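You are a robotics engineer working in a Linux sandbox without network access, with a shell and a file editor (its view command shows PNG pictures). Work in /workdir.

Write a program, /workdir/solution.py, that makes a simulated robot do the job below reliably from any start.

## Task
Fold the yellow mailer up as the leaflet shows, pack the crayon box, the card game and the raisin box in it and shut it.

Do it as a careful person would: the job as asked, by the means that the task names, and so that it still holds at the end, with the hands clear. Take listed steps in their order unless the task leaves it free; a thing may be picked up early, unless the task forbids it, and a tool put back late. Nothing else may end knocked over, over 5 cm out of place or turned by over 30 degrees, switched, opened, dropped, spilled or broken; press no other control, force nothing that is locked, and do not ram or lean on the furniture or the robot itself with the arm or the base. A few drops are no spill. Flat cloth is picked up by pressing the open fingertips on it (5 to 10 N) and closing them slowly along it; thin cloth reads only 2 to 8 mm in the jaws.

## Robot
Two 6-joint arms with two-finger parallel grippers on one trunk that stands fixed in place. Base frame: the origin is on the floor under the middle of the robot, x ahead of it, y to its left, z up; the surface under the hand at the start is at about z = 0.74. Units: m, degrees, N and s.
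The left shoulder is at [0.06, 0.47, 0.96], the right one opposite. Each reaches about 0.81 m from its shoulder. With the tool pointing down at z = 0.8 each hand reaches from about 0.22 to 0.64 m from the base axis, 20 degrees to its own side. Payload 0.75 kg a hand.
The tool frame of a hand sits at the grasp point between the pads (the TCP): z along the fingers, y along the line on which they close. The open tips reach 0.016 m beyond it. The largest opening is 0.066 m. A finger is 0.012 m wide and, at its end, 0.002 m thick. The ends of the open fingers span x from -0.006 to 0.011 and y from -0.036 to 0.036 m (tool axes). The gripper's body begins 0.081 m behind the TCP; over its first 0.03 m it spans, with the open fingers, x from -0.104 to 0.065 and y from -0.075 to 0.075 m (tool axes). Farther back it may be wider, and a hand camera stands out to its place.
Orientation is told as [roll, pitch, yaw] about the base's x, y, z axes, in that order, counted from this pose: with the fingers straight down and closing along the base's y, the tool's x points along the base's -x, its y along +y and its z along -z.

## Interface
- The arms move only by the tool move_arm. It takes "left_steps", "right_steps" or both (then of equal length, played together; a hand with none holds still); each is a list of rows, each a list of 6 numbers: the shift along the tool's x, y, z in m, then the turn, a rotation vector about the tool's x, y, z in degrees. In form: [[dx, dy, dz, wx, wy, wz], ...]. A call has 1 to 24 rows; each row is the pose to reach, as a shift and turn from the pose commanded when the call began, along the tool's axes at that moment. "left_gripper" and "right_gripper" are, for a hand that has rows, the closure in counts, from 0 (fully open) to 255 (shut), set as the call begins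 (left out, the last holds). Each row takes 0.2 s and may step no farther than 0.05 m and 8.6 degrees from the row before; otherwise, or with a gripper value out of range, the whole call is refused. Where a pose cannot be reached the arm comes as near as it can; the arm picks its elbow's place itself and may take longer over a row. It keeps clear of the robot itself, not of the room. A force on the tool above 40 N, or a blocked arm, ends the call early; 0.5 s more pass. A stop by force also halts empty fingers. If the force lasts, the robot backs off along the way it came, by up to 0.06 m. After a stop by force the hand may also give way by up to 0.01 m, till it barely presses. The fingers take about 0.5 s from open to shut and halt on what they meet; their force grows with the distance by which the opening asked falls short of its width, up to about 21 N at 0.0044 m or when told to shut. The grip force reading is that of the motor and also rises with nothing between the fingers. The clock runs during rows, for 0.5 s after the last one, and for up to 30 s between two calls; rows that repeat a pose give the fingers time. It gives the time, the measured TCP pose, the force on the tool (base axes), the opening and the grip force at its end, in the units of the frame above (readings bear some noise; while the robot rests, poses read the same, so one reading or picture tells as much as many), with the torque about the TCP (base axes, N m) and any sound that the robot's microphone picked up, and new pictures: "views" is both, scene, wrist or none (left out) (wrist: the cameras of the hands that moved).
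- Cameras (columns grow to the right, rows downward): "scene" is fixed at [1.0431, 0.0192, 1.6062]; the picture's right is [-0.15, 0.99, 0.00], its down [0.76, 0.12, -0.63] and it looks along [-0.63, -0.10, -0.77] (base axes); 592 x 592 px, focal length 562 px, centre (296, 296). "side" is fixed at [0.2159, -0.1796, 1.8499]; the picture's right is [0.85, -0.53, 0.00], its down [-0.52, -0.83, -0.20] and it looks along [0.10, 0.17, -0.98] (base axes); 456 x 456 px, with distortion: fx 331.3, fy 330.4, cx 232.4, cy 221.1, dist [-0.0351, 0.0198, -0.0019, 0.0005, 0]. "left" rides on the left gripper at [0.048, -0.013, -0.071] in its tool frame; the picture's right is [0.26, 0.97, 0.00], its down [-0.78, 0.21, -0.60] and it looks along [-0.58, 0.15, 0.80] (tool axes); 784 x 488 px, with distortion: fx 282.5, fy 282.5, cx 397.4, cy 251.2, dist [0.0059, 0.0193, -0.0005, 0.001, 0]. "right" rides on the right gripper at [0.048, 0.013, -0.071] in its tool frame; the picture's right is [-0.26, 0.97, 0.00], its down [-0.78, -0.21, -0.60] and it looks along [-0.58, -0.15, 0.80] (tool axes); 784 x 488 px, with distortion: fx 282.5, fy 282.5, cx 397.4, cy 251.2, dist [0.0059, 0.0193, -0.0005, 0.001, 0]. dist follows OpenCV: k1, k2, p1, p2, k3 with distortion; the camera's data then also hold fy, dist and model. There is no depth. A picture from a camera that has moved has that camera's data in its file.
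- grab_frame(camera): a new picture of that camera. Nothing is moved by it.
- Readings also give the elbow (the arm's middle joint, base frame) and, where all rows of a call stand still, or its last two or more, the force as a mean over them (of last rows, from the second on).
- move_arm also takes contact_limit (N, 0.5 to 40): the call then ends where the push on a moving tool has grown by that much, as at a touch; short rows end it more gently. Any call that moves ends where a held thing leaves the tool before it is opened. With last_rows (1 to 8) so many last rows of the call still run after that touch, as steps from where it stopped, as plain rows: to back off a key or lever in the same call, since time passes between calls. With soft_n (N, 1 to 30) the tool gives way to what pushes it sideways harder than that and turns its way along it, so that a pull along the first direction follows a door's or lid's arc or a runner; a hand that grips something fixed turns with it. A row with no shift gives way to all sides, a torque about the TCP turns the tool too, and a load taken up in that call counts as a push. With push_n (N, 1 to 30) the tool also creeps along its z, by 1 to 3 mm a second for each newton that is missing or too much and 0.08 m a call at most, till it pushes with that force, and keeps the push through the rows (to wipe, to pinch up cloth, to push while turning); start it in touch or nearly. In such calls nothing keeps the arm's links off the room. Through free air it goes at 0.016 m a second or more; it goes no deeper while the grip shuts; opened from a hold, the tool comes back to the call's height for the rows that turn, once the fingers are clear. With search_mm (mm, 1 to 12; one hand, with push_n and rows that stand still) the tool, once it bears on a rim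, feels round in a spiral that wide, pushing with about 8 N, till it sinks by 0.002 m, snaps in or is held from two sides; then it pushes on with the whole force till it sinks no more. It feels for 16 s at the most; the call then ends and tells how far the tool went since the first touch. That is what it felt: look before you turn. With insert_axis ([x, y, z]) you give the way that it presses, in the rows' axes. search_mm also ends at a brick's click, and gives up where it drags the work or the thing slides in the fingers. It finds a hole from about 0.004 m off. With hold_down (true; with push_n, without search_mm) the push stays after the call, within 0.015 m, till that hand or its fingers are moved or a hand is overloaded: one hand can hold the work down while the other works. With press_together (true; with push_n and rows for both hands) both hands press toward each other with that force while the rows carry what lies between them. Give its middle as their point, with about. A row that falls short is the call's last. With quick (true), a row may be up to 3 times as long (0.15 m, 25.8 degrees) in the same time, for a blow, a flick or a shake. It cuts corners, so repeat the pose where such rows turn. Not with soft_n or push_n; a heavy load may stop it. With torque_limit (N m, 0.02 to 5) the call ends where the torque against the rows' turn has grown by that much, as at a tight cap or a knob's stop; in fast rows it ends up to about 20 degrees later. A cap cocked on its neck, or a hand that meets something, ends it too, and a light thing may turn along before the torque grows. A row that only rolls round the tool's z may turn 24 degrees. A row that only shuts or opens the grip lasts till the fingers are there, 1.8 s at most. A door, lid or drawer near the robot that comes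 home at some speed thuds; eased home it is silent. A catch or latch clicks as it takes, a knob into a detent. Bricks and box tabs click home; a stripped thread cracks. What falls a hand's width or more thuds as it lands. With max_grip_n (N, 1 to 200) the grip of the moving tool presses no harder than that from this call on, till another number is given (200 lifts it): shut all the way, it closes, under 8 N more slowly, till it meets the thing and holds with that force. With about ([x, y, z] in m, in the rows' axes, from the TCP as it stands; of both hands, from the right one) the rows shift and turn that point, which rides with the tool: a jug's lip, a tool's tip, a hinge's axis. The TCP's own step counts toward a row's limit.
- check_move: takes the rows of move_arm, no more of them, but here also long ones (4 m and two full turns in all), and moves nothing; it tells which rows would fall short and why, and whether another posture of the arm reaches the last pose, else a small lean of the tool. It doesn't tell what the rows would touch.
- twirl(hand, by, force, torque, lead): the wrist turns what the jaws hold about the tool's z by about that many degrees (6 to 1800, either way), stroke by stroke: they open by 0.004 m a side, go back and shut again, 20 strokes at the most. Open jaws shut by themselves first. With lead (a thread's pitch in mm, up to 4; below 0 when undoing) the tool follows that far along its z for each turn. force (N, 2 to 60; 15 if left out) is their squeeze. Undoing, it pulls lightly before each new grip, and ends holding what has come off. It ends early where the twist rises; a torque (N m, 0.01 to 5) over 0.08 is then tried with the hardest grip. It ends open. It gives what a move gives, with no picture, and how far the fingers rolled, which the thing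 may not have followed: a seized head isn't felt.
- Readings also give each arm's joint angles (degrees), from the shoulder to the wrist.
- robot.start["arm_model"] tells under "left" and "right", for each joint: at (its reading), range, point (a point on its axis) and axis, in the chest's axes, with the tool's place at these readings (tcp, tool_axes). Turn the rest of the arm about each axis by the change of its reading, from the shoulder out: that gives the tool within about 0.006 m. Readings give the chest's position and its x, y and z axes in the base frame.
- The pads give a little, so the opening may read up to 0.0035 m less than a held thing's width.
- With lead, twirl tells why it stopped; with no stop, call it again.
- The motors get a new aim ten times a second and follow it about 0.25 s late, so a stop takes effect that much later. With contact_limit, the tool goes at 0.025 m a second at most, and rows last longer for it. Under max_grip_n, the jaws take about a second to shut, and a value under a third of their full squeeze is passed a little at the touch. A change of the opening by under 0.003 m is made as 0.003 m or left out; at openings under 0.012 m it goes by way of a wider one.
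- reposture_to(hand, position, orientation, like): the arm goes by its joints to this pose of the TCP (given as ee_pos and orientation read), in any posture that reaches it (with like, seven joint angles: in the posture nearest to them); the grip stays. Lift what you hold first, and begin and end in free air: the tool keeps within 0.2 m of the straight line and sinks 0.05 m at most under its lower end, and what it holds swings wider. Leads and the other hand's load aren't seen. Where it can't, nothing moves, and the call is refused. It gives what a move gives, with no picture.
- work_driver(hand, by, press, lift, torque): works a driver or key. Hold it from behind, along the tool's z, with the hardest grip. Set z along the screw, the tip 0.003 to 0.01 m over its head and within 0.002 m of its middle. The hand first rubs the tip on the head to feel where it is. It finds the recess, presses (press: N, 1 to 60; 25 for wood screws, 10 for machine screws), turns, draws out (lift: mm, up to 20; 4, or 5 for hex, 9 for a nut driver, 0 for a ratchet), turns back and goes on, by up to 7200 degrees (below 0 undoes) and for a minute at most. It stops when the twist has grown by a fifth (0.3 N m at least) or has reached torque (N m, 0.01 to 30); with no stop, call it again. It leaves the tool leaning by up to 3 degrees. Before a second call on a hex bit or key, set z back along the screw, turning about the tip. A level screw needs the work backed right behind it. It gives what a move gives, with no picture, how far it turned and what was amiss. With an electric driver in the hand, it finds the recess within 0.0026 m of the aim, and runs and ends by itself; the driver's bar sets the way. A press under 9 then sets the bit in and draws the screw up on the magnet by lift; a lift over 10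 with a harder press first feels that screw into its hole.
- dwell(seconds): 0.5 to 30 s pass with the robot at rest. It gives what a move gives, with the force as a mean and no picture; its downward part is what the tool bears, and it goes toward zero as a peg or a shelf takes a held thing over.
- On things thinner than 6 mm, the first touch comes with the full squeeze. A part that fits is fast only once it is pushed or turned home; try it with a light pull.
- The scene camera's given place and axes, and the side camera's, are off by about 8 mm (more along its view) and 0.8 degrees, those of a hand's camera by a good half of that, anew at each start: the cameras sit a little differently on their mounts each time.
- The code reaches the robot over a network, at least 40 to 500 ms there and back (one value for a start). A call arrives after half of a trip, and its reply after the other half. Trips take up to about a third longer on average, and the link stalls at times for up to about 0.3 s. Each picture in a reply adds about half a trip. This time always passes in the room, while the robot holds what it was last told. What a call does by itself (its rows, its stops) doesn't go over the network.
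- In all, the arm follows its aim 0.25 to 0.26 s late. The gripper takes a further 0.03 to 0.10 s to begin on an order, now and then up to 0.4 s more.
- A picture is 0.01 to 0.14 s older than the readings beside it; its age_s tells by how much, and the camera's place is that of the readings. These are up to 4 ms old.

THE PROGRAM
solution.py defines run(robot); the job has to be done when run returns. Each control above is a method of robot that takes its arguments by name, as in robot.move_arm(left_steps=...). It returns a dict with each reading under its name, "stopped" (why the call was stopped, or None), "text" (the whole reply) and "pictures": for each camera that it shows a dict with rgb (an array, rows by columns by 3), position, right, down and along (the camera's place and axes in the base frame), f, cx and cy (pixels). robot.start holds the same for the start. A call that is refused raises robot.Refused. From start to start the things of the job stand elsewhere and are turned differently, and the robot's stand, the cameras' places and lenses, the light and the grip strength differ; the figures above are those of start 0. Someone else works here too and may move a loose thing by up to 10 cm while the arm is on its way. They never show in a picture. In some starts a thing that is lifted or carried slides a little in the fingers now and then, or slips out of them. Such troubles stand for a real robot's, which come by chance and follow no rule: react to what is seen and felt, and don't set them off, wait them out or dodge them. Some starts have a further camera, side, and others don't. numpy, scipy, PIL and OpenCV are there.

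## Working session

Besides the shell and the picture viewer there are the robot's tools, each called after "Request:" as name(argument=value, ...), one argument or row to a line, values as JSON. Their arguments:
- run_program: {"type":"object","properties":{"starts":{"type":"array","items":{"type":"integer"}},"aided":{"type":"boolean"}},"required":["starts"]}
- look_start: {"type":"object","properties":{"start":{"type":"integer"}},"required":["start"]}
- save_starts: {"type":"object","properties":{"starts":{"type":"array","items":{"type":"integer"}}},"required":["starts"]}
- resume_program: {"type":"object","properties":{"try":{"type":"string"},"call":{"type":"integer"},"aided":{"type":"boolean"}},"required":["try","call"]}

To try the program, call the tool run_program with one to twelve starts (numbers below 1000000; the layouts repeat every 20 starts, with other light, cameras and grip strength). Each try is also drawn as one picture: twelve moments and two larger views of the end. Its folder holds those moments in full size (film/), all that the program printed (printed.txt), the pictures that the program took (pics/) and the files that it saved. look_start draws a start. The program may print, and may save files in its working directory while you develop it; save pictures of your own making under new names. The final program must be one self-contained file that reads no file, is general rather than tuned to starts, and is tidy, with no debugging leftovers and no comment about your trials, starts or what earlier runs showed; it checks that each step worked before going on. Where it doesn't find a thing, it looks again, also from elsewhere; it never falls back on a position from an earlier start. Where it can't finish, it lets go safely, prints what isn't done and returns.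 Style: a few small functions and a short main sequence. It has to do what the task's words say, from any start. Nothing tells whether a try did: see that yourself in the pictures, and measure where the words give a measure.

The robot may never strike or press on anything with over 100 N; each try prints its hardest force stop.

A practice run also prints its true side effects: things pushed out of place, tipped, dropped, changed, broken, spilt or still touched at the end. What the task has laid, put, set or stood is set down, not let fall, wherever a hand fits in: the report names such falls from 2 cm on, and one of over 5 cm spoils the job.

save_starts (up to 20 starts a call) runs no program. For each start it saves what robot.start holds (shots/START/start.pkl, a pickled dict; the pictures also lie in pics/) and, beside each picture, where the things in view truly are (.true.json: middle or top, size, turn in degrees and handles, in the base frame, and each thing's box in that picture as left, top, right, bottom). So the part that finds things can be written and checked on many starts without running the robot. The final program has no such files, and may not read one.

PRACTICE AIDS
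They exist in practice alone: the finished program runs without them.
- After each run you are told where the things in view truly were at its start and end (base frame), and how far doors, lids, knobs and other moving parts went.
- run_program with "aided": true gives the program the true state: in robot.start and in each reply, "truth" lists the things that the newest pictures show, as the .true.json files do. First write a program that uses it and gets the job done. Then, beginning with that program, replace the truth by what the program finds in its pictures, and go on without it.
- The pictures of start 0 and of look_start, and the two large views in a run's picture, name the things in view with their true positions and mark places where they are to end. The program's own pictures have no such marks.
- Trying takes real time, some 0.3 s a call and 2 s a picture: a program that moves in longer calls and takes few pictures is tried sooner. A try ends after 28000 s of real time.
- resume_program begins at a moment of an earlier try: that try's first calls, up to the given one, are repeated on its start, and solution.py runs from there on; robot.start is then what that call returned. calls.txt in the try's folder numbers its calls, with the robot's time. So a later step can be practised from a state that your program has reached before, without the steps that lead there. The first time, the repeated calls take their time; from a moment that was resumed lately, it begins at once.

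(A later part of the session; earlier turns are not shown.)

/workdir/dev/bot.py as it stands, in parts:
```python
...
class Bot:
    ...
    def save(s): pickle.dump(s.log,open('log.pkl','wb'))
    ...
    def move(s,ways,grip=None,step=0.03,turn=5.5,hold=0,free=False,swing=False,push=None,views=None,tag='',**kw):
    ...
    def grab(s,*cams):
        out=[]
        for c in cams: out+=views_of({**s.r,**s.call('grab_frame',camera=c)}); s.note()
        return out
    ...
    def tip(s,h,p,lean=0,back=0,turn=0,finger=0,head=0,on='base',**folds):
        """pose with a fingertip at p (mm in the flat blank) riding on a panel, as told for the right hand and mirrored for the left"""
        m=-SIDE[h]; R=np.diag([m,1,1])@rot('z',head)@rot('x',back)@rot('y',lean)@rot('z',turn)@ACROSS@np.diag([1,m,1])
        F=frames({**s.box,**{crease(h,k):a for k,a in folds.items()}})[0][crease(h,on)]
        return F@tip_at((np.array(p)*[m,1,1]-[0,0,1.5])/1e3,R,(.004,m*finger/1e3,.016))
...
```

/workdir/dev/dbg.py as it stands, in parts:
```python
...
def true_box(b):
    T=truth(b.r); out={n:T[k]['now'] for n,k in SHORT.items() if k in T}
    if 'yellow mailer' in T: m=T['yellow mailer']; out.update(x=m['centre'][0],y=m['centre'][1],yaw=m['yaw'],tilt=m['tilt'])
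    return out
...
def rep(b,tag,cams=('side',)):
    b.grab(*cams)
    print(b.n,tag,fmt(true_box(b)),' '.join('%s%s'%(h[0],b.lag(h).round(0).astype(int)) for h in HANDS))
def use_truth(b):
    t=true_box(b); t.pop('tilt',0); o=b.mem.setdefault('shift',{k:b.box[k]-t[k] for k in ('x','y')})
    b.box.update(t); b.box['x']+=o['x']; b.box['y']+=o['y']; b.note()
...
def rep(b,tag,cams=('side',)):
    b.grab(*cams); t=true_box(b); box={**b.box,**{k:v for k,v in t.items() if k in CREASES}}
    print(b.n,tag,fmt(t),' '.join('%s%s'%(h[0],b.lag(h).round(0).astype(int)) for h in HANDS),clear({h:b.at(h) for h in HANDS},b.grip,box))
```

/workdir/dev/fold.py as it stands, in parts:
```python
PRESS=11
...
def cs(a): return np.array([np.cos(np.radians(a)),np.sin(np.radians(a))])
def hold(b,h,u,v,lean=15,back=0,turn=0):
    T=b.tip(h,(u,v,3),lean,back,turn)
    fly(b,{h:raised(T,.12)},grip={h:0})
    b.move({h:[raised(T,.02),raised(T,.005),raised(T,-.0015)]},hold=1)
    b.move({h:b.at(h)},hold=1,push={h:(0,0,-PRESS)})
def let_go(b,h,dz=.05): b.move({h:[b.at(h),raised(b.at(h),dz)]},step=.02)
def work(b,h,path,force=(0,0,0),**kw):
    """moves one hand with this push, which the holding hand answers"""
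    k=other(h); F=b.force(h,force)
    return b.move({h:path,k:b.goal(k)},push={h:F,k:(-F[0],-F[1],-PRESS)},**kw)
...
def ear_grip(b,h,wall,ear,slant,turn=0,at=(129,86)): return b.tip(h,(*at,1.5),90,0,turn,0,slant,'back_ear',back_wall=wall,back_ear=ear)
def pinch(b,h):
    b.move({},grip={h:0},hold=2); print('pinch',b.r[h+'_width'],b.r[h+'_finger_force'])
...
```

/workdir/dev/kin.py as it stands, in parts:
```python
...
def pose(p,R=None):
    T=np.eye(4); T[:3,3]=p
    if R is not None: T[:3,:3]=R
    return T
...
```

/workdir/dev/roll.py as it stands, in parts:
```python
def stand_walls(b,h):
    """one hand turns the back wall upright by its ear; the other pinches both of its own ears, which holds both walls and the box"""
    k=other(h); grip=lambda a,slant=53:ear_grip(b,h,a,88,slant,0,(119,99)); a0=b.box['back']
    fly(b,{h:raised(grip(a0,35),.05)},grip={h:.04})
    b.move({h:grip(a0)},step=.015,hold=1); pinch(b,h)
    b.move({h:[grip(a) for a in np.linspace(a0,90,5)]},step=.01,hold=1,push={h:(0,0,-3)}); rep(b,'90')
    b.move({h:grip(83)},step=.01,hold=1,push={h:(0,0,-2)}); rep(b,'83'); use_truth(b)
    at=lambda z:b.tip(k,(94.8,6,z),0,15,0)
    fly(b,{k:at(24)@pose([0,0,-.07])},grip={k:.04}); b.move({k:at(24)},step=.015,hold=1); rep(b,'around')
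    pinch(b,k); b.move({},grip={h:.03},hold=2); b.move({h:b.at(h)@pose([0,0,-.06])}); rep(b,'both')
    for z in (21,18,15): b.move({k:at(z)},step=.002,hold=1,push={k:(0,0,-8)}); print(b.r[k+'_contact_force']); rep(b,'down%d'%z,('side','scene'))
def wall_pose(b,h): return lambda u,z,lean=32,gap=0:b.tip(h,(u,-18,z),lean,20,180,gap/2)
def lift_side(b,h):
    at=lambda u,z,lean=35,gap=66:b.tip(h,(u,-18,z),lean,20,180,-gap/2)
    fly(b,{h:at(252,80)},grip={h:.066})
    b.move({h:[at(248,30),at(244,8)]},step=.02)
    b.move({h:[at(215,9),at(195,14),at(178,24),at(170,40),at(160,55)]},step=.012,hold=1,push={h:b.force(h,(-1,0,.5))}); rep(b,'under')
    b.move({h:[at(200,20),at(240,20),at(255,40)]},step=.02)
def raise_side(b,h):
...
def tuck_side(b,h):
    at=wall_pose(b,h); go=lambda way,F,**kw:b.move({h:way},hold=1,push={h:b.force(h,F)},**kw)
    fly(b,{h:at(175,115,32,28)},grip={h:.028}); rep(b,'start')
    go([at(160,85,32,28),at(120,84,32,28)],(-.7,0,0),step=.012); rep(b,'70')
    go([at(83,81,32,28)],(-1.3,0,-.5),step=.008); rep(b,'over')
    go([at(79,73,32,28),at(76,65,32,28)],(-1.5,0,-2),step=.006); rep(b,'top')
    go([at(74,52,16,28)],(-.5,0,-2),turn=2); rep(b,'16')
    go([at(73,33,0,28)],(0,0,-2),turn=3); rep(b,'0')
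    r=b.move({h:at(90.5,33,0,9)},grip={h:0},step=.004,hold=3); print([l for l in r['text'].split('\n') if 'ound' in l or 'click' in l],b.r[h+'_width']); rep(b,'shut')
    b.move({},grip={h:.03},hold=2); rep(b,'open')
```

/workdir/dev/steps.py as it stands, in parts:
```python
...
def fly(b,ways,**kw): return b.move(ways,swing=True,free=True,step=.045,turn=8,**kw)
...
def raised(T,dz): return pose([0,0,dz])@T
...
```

View /workdir/runs/049_start16/film.png

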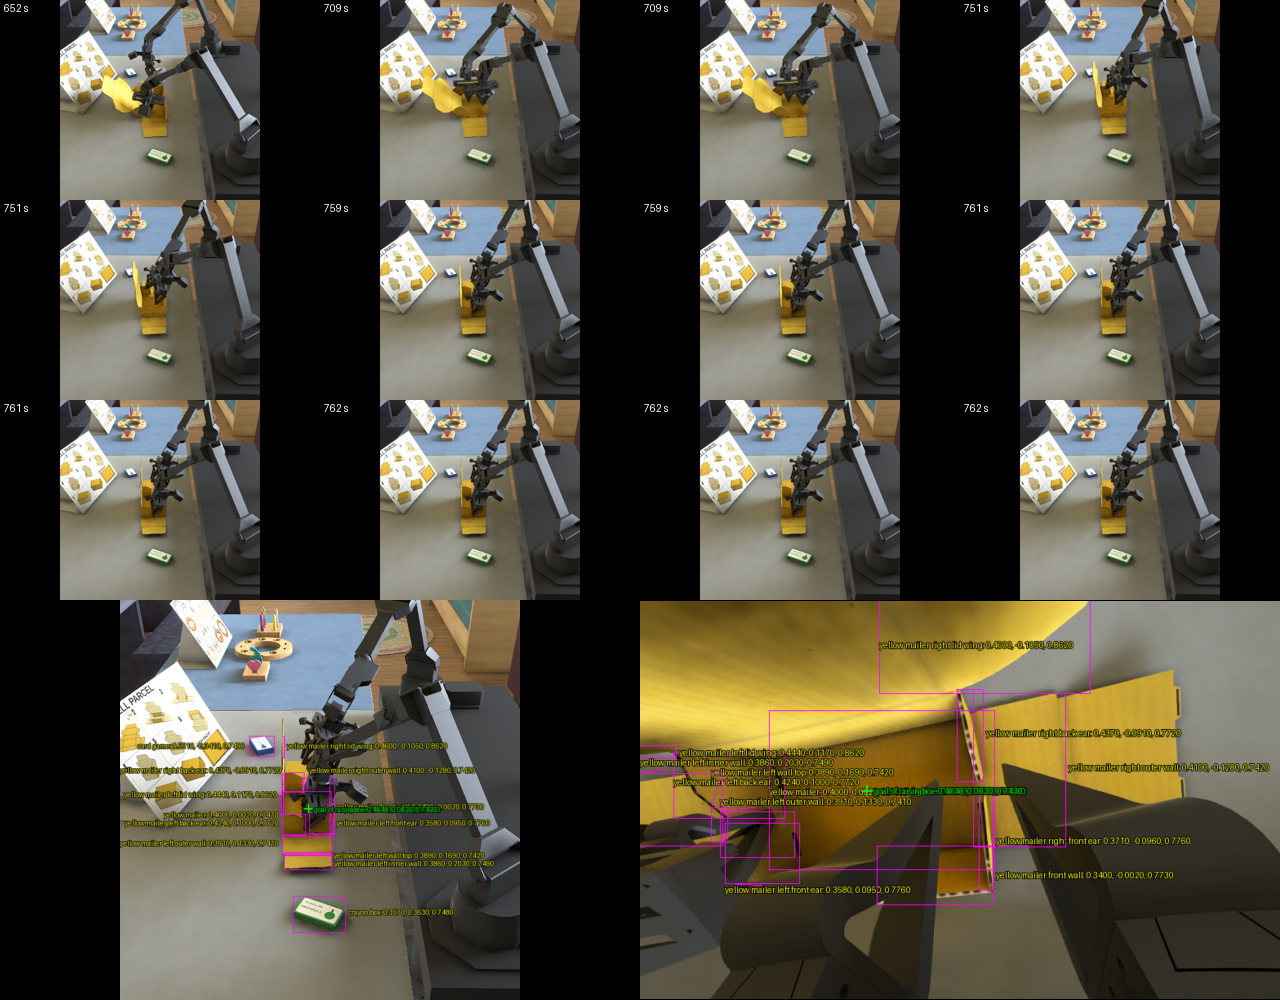

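```bash
cd /workdir/dev; cat > e1.py <<'E'
def run(robot):
    b=Bot(robot,('049_start16',263)); h,k='right','left'
    try:
        use_truth(b)
        at=lambda z,v=6.5:b.tip(k,(94.8,v,z),0,30,0)
        fly(b,{k:at(15)@pose([0,0,-.07])},grip={k:.03}); b.move({k:at(15)},step=.015,hold=1); rep(b,'around',('side','left'))
        pinch(b,k); rep(b,'pinched',('side','left','right')); b.move({},grip={h:.03},hold=2); b.move({h:b.at(h)@pose([0,0,-.06])}); rep(b,'both',('side','right'))
        for z in (13,11,9): b.move({k:at(z)},step=.002,hold=1,push={k:(0,0,-5)}); print(b.r[k+'_contact_force']); rep(b,'down%d'%z,('side','scene','left','right'))
    finally: b.save()
E
./mk e1.py; sed -n 1,12p dbg.py | head -3; python3 - <<'E'
import re
s=open('/workdir/dev/dbg.py').read()
s=s.replace("""    b.grab(*cams); t=true_box(b); box=""","""    t={}
    for c in cams: b.grab(c); t.update(true_box(b))
    b.mem['seen']=t; box=""")
s=s.replace("t=true_box(b); t.pop('tilt',0)","t={**b.mem.get('seen',{}),**true_box(b)}; t.pop('tilt',0)")
open('/workdir/dev/dbg.py','w').write(s)
E
./mk e1.py
```

```text
import copy
def truth(r): return {x['name'].replace('yellow mailer ',''):x for x in (r.get('truth') or [])}
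SHORT={'front':'front wall','back':'back wall','lid':'lid','tuck':'tuck flap'}
```

Request:
resume_program(
  try="049_start16",
  call=263,
  aided=true,
)

```text
start 16: the program ran to its end; ended at 764 s after 27 calls; force stops 0; side effects: parcel left back ear is still touched; picture: runs/050_start16/film.png
truly, at the start (base frame, m): yellow mailer middle [0.35, 0.145, 0.741], turned 146.0 degrees; crayon box middle [0.357, 0.363, 0.748], turned -25.0 degrees; yellow mailer inside top [0.348, 0.142, 0.743], turned 146.0 degrees; card game middle [0.551, -0.341, 0.749], turned -67.0 degrees; raisin box middle [0.368, -0.368, 0.749], turned 21.0 degrees; yellow mailer front wall middle [0.4, 0.219, 0.741], turned to 0.0 degrees (shut 90.0, open 0.0); yellow mailer left lid wing middle [0.344, -0.064, 0.741], turned to 0.0 degrees (shut 90.0, open 0.0); yellow mailer right front ear middle [0.299, 0.284, 0.741], turned to -0.0 degrees (shut 90.0, open 0.0); yellow mailer right outer wall middle [0.241, 0.218, 0.741], turned to -0.0 degrees (shut 90.0, open 0.0); yellow mailer left front ear middle [0.499, 0.151, 0.741], turned to -0.0 degrees (shut 90.0, open 0.0); yellow mailer back wall middle [0.301, 0.071, 0.741], turned to -0.0 degrees (shut 90.0, open 0.0); yellow mailer tuck flap middle [0.206, -0.072, 0.741], turned to -0.0 degrees (shut 90.0, open 0.0); yellow mailer left outer wall middle [0.459, 0.072, 0.741], turned to -0.0 degrees (shut 90.0, open 0.0); yellow mailer right wall top middle [0.211, 0.238, 0.741], turned to -0.0 degrees (shut 90.0, open 0.0); yellow mailer lid middle [0.252, -0.002, 0.741], turned to -0.0 degrees (shut 90.0, open 0.0); yellow mailer right back ear middle [0.202, 0.139, 0.741], turned to 0.0 degrees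 (shut 90.0, open 0.0)
truly, at the end (base frame, m): yellow mailer middle [0.401, 0.002, 0.741], turned -86.0 degrees; crayon box middle [0.357, 0.363, 0.748], turned -25.0 degrees; yellow mailer inside top [0.405, 0.002, 0.743], turned -86.0 degrees; card game middle [0.551, -0.341, 0.749], turned -67.0 degrees; raisin box middle [0.368, -0.368, 0.749], turned 21.0 degrees; yellow mailer left front ear middle [0.358, 0.095, 0.776], turned to 88.9 degrees (shut 90.0, open 0.0); yellow mailer left back ear middle [0.424, 0.1, 0.772], turned to 88.5 degrees (shut 90.0, open 0.0); yellow mailer left outer wall middle [0.391, 0.133, 0.742], turned to 0.0 degrees (shut 90.0, open 0.0); yellow mailer right lid wing middle [0.464, -0.105, 0.862], turned to 0.0 degrees (shut 90.0, open 0.0); yellow mailer left wall top middle [0.388, 0.168, 0.742], turned to 2.1 degrees (shut 90.0, open 0.0); yellow mailer right front ear middle [0.372, -0.096, 0.776], turned to 87.5 degrees (shut 90.0, open 0.0); yellow mailer right back ear middle [0.439, -0.091, 0.772], turned to 87.5 degrees (shut 90.0, open 0.0); yellow mailer left inner wall middle [0.386, 0.203, 0.749], turned to 11.0 degrees (shut 90.0, open 0.0); yellow mailer right outer wall middle [0.41, -0.129, 0.742], turned to 0.6 degrees (shut 90.0, open 0.0); yellow mailer front wall middle [0.34, -0.002, 0.773], turned to 82.0 degrees (shut 90.0, open 0.0); yellow mailer back wall middle [0.457, 0.006, 0.774], turned to 90.8 degrees (shut 90.0, open 0.0)
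truly, parts that move: yellow mailer front wall turns from 90 (shut) to 0 (open) degrees: 0 at the start, 0 to 84 on the way, 82 at the end; yellow mailer left lid wing turns from 90 (shut) to 0 (open) degrees: 0 at the start, 0 to 0 on the way, 0 at the end; yellow mailer right front ear turns from 90 (shut) to 0 (open) degrees: -0 at the start, -0 to 87.5 on the way, 87.5 at the end; yellow mailer right outer wall turns from 90 (shut) to 0 (open) degrees: -0 at the start, -0 to 0.8 on the way, 0.6 at the end; yellow mailer left front ear turns from 90 (shut) to 0 (open) degrees: -0 at the start, -1.1 to 152 on the way, 88.9 at the end; yellow mailer back wall turns from 90 (shut) to 0 (open) degrees: -0 at the start, -0 to 90.8 on the way, 90.8 at the end; yellow mailer tuck flap turns from 90 (shut) to 0 (open) degrees: -0 at the start, -0 to -0 on the way, 0 at the end; yellow mailer left outer wall turns from 90 (shut) to 0 (open) degrees: -0 at the start, -0 to -0 on the way, 0 at the end
267 around back=83 LFE=89 LBE=89 LT=2 LI=11 RFE=88 RBE=88 RO=1 RT=2 | 401 3 -86 t0 l[0 0 1] r[ 0 -1  1] 
pinch 0.0017 32.3
271 pinched back=83 LFE=90 LBE=90 LT=2 LI=11 RFE=88 RBE=88 RO=1 RT=2 | 401 3 -86 t0 l[0 0 1] r[ 0 -1  1] l.fing~LFE:1
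275 both front=82 back=83 LFE=90 LBE=90 LT=2 LI=11 RFE=88 RBE=88 | 401 2 -86 t0 l[-1  0  1] r[-2 -1  0] l.fing~LFE:1
[2.6, -3.5, 8.5]
280 down13 front=82 back=86 LFE=89 LBE=89 LT=2 LI=11 RFE=88 RBE=88 | 401 2 -86 t0 l[ 0 -1  1] r[-2 -2  0] l.fing~LFE:1
[2.0, 0.1, 9.6]
285 down11 front=82 back=89 LFE=89 LBE=88 LT=2 LI=11 RFE=88 RBE=88 | 401 2 -86 t0 l[ 0 -2  0] r[-2 -2  0] l.fing~LFE:1
[1.6, -1.1, 9.1]
290 down9 front=82 back=91 LFE=89 LBE=89 LT=2 LI=11 RFE=88 RBE=88 | 401 2 -86 t0 l[ 0 -2  0] r[-2 -2  0] l.fing~LFE:1
```

```bash
cd /workdir/runs/050_start16/pics; ls *.png | tr '\n' ' '; L=$(ls *left.png | head -3); R=$(ls *right.png | sed -n 3p); /workdir/dev/mont 2 1 $L $R
```

```text
318_side.png 322_side.png 323_left.png 325_side.png 326_left.png 327_right.png 330_side.png 331_right.png 333_side.png 334_scene.png 335_left.png 336_right.png 338_side.png 339_scene.png 340_left.png 341_right.png 343_side.png 344_scene.png 345_left.png 346_right.png 
```

View /workdir/v/a.png

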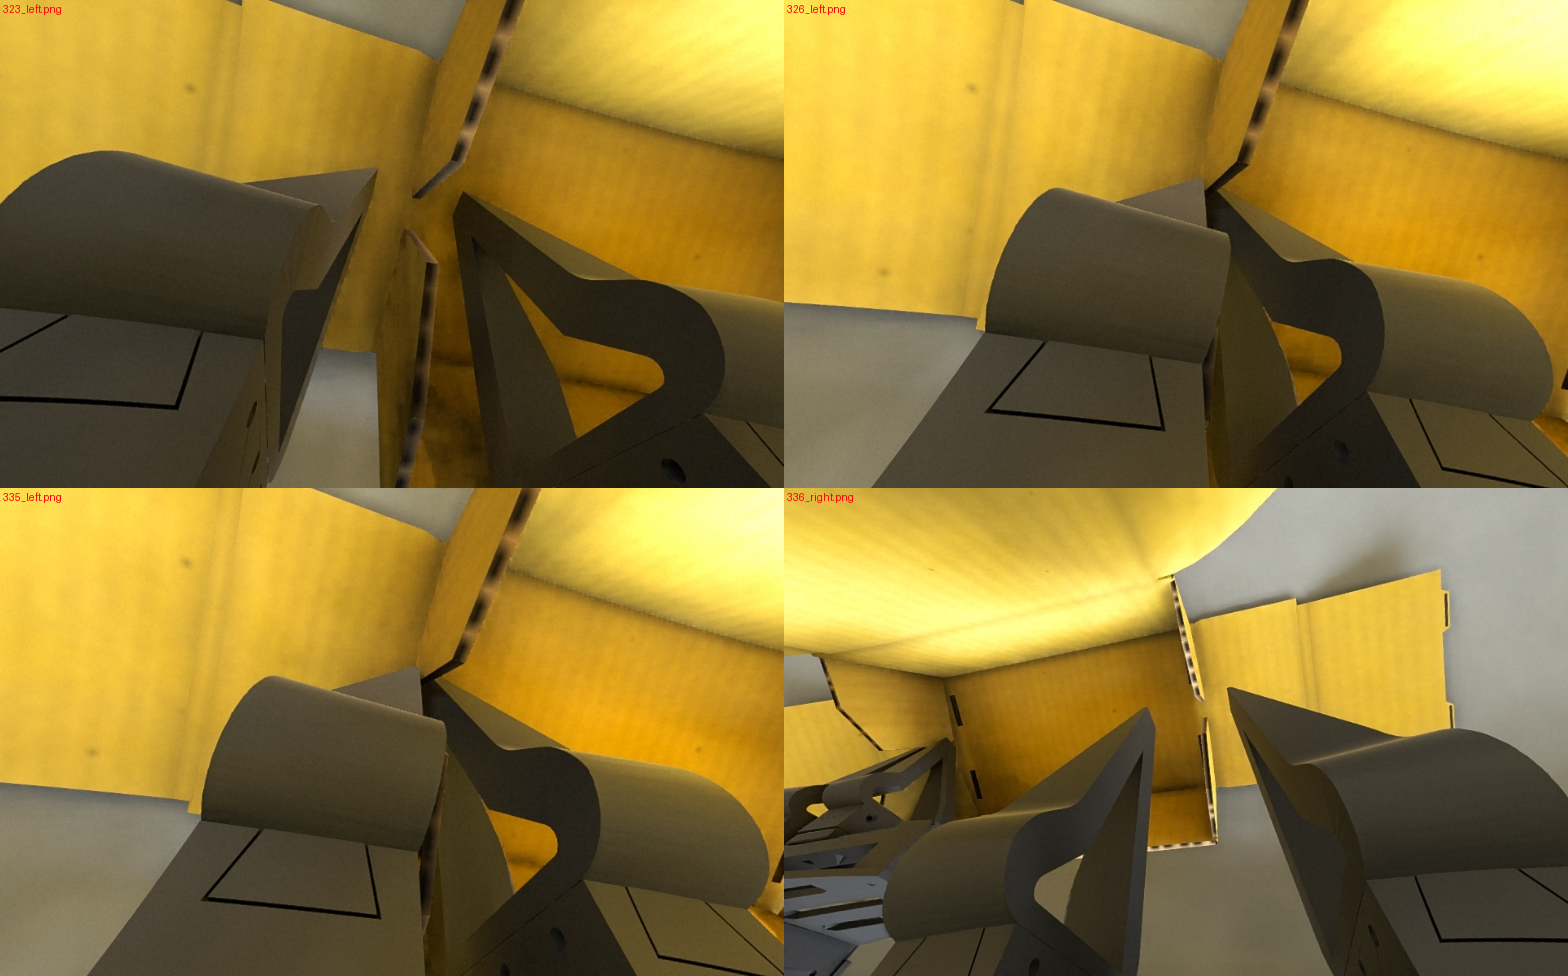

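```bash
cd /workdir/dev
python3 - <<'E'
s=open('roll.py').read()
s=s[:s.index('def stand_walls(')]+'''def back_crank(b,h): return lambda a,slant=53:ear_grip(b,h,a,88,slant,0,(119,99))
def stand_back(b,h):
    """turns the back wall upright by its ear and presses that on the base, which holds the box too"""
    grip=back_crank(b,h); a0=b.box['back']
    fly(b,{h:raised(grip(a0,35),.05)},grip={h:.04})
    b.move({h:grip(a0,50)},step=.015,hold=1); pinch(b,h)
    b.move({h:[grip(a) for a in np.linspace(a0,91,5)[1:]]},step=.01,hold=1,push={h:(0,0,-3)})
    b.move({h:b.at(h)},hold=1,push={h:(0,0,-PRESS)}); rep(b,'pressed',('side','scene'))
def stand_front(b,h):
    at=lambda a:b.tip(h,(94.8,*(np.array([-56.5,1.5])+30*cs(180-a)+42*cs(90-a))),0,15,0); a0=b.box['front']
    b.move({},grip={h:.03},hold=2); rep(b,'released',('side','scene'))
    b.move({h:[raised(at(a0),.015),at(a0)]},step=.015,hold=1); pinch(b,h)
    for F in (5,12):
        b.move({h:at(89)},step=.002,hold=1,push={h:(0,0,-F)}); print(b.r[h+'_contact_force']); rep(b,'front%d'%F,('side','scene',h))
def snd(r): return [l for l in r['text'].split('\\n') if 'ound' in l or 'click' in l]
'''+s[s.index('def wall_pose('):]
s=s[:s.index("    r=b.move({h:at(90.5,33,0,9)}")]
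open('roll.py','w').write(s)
E
cat > e1.py <<'E'
def run(robot):
    b=Bot(robot,('049_start16',255)); h,k='right','left'
    try:
        use_truth(b); hold(b,k,35,20,22,0,100); lift_side(b,h); use_truth(b); raise_side(b,h)
        at=wall_pose(b,h); work(b,h,[at(83,85,32,28),at(120,95,32,28),at(175,100,32,28),at(200,130,32,28)],step=.015); rep(b,'rest'); use_truth(b)
        let_go(b,k,.12); stand_back(b,k); use_truth(b)
        tuck_side(b,h); use_truth(b)
        b.move({k:back_crank(b,k)(88)},step=.003,hold=1); rep(b,'eased',('side','scene'))
        r=b.move({h:at(90.5,33,0,9)},grip={h:0},step=.004,hold=5,max_grip_n=9); print(snd(r),b.r[h+'_width']); rep(b,'shut',('side','scene')); use_truth(b)
        stand_front(b,k)
    finally: b.save()
E
./mk e1.py
```

```text
(no output)
```

Request:
resume_program(
  try="049_start16",
  call=255,
  aided=true,
)

```text
start 16: the program crashed; ended at 795 s after 44 calls; force stops 1, the hardest at 40 N; side effects: parcel left back ear is still touched; parcel right inner is still touched; picture: runs/051_start16/film.png
truly, at the start (base frame, m): yellow mailer middle [0.35, 0.145, 0.741], turned 146.0 degrees; crayon box middle [0.357, 0.363, 0.748], turned -25.0 degrees; yellow mailer inside top [0.348, 0.142, 0.743], turned 146.0 degrees; card game middle [0.551, -0.341, 0.749], turned -67.0 degrees; raisin box middle [0.368, -0.368, 0.749], turned 21.0 degrees; yellow mailer front wall middle [0.4, 0.219, 0.741], turned to 0.0 degrees (shut 90.0, open 0.0); yellow mailer left lid wing middle [0.344, -0.064, 0.741], turned to 0.0 degrees (shut 90.0, open 0.0); yellow mailer right front ear middle [0.299, 0.284, 0.741], turned to -0.0 degrees (shut 90.0, open 0.0); yellow mailer right outer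 wall middle [0.241, 0.218, 0.741], turned to -0.0 degrees (shut 90.0, open 0.0); yellow mailer left front ear middle [0.499, 0.151, 0.741], turned to -0.0 degrees (shut 90.0, open 0.0); yellow mailer back wall middle [0.301, 0.071, 0.741], turned to -0.0 degrees (shut 90.0, open 0.0); yellow mailer tuck flap middle [0.206, -0.072, 0.741], turned to -0.0 degrees (shut 90.0, open 0.0); yellow mailer left outer wall middle [0.459, 0.072, 0.741], turned to -0.0 degrees (shut 90.0, open 0.0); yellow mailer right wall top middle [0.211, 0.238, 0.741], turned to -0.0 degrees (shut 90.0, open 0.0); yellow mailer lid middle [0.252, -0.002, 0.741], turned to -0.0 degrees (shut 90.0, open 0.0); yellow mailer right back ear middle [0.202, 0.139, 0.741], turned to 0.0 degrees (shut 90.0, open 0.0)
truly, at the end (base frame, m): yellow mailer middle [0.419, 0.055, 0.741], turned -90.0 degrees; crayon box middle [0.357, 0.363, 0.748], turned -25.0 degrees; yellow mailer inside top [0.423, 0.055, 0.743], turned -90.0 degrees; card game middle [0.551, -0.341, 0.749], turned -67.0 degrees; raisin box middle [0.368, -0.368, 0.749], turned 21.0 degrees; yellow mailer left back ear middle [0.449, 0.144, 0.772], turned to 103.9 degrees (shut 90.0, open 0.0); yellow mailer right wall top middle [0.42, -0.095, 0.786], turned to 33.1 degrees (shut 90.0, open 0.0); yellow mailer right inner wall middle [0.42, -0.091, 0.82], turned to 27.3 degrees (shut 90.0, open 0.0); yellow mailer left front ear middle [0.372, 0.15, 0.78], turned to 88.6 degrees (shut 90.0, open 0.0); yellow mailer right outer wall middle [0.42, -0.069, 0.762], turned to 38.8 degrees (shut 90.0, open 0.0); yellow mailer left outer wall middle [0.418, 0.186, 0.742], turned to 0.3 degrees (shut 90.0, open 0.0); yellow mailer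 left lid wing middle [0.471, 0.166, 0.862], turned to 0.0 degrees (shut 90.0, open 0.0); yellow mailer back wall middle [0.474, 0.055, 0.774], turned to 92.3 degrees (shut 90.0, open 0.0); yellow mailer right back ear middle [0.45, -0.04, 0.772], turned to 89.3 degrees (shut 90.0, open 0.0); yellow mailer left wall top middle [0.418, 0.222, 0.742], turned to 2.2 degrees (shut 90.0, open 0.0); yellow mailer right front ear middle [0.373, -0.04, 0.78], turned to 90.4 degrees (shut 90.0, open 0.0)
truly, parts that move: yellow mailer front wall turns from 90 (shut) to 0 (open) degrees: 0 at the start, 0 to 84 on the way, 66.1 at the end; yellow mailer left lid wing turns from 90 (shut) to 0 (open) degrees: 0 at the start, 0 to 0 on the way, 0 at the end; yellow mailer right front ear turns from 90 (shut) to 0 (open) degrees: -0 at the start, -0 to 150.7 on the way, 90.4 at the end; yellow mailer right outer wall turns from 90 (shut) to 0 (open) degrees: -0 at the start, -0 to 107.2 on the way, 38.8 at the end; yellow mailer left front ear turns from 90 (shut) to 0 (open) degrees: -0 at the start, -1.1 to 152 on the way, 88.6 at the end; yellow mailer back wall turns from 90 (shut) to 0 (open) degrees: -0 at the start, -0 to 92.4 on the way, 92.3 at the end; yellow mailer tuck flap turns from 90 (shut) to 0 (open) degrees: -0 at the start, -0 to -0 on the way, 0 at the end; yellow mailer left outer wall turns from 90 (shut) to 0 (open) degrees: -0 at the start, -0 to 2.7 on the way, 0.3 at the end
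k=41 LFE=89 LBE=89 LT=2 RFE=90 RBE=90 RO=90 RT=6 RI=15 | 399 2 -85 t0 l[ 3 -1  0] r[-1 -4  0] 
275 over front=75 back=41 LFE=89 LBE=89 LT=2 RFE=136 RBE=102 RO=99 RT=7 RI=16 | 399 3 -85 t0 l[ 3 -1  0] r[ 5 -1 -3] 
277 top front=67 back=41 LFE=89 LBE=89 LT=2 RFE=150 RBE=114 RO=107 RT=32 RI=20 | 399 3 -85 t0 l[ 3 -1  0] r[-3 -1  7] 
279 rest front=66 back=41 LFE=89 LBE=89 LT=2 RBE=89 RO=55 RT=13 RI=14 | 399 3 -85 t0 l[ 3 -1  0] r[ 1 -2  0] 
pinch 0.0017 33.1
288 pressed front=66 back=91 LFE=89 LBE=89 LO=2 LT=2 LI=11 RT=13 RI=14 | 400 1 -83 t2 l[ 1 -3 -1] r[ 1 -2  0] 
290 start back=92 LFE=89 LBE=89 LO=2 LT=2 LI=11 RO=54 RT=13 RI=14 | 400 1 -83 t2 l[ 1 -5 -3] r[ 1 -3 -2] 
292 70 LFE=89 LBE=89 LO=3 LT=2 RFE=90 RBE=89 RO=58 RT=11 RI=11 | 402 2 -82 t3 l[ 3 -4 -3] r[18  9 -1] r.fing~RI:0
294 over LFE=89 LBE=91 LO=2 LT=2 RFE=90 RBE=89 RO=58 RT=12 RI=11 | 414 20 -83 t2 l[17 11 -3] r[39 24 -1] l.cam~LW:5 r.fing~RI:1
296 top LFE=89 LBE=96 LO=1 LT=2 RFE=90 RBE=89 RO=56 RT=13 RI=13 | 414 30 -85 t0 l[22 16 -3] r[38 22 -3] l.d405~front:9 l.cam~LW:1 r.fing~RI:1 r.cam~RI:4
298 16 back=92 LFE=89 LBE=99 LO=1 LT=2 RFE=90 RBE=89 RO=56 RT=14 RI=13 | 413 36 -87 t0 l[25 19 -3] r[46 21 -6] l.d405~front:8 l.cam~LW:1 r.rail~RI:3 r.cam~RI:2
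TEXT 299 stopped in row 7 (right hand): the force on the tool passed its limit at 40 N (the readings are from after the stop); the commanded pose is now the measured one []
Traceback (most recent call last):
  File "solution.py", line 543, in run
    tuck_side(b,h); use_truth(b)
    ~~~~~~~~~^^^^^
  File "solution.py", line 536, in tuck_side
    go([at(73,33,0,28)],(0,0,-2),turn=3); rep(b,'0')
    ~~^^^^^^^^^^^^^^^^^^^^^^^^^^^^^^^^^^
  File "solution.py", line 530, in <lambda>
    at=wall_pose(b,h); go=lambda way,F,**kw:b.move({h:way},hold=1,push={h:b.force(h,F)},**kw)
                                            ~~~~~~^^^^^^^^^^^^^^^^^^^^^^^^^^^^^^^^^^^^^^^^^^^
  File "solution.py", line 286, in move
    s.note(tag); raise Trouble('a move was stopped: %s'%r['stopped'])
                 ^^^^^^^^^^^^^^^^^^^^^^^^^^^^^^^^^^^^^^^^^^^^^^^^^^^^
<run_path>.Trouble: a move was stopped: stopped in row 7 (right hand): the force on the tool passed its limit at 40 N (the readings are from after the stop); the commanded pose is now the measured one
```

```bash
cd /workdir; ls dev; wc dev/*.py; ls runs | tail -5
```

```text
010_start2.seen
010_start3.seen
an.py
avg.npy
bot.py
chk.py
dbg.py
e1.py
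e2.py
e_roll.py
ex.py
find.py
fits.pkl
fold.py
kin.py
last
lib.py
mk
mont
roll.py
steps.py
t.py
t2.py
t3.py
t4.py
t5.py
vis.py
vis0.py
   30   125  2014 dev/an.py
   94   467  6248 dev/bot.py
   57   290  3802 dev/chk.py
   52   249  3526 dev/dbg.py
   11    28   708 dev/e1.py
   22    60  1406 dev/e2.py
   10    23   425 dev/e_roll.py
   19    90  1151 dev/ex.py
   18    62  1264 dev/find.py
   87   305  5141 dev/fold.py
   79   249  3854 dev/kin.py
    1    12    99 dev/lib.py
   39   120  2591 dev/roll.py
   50   219  3358 dev/steps.py
    6    14   341 dev/t.py
   17    75  1238 dev/t2.py
   15    44   826 dev/t3.py
    9    45   614 dev/t4.py
   11    40   744 dev/t5.py
  117   431  8157 dev/vis.py
   11    25   523 dev/vis0.py
  755  2973 48030 total
047_start16
048_start16
049_start16
050_start16
051_start16
```

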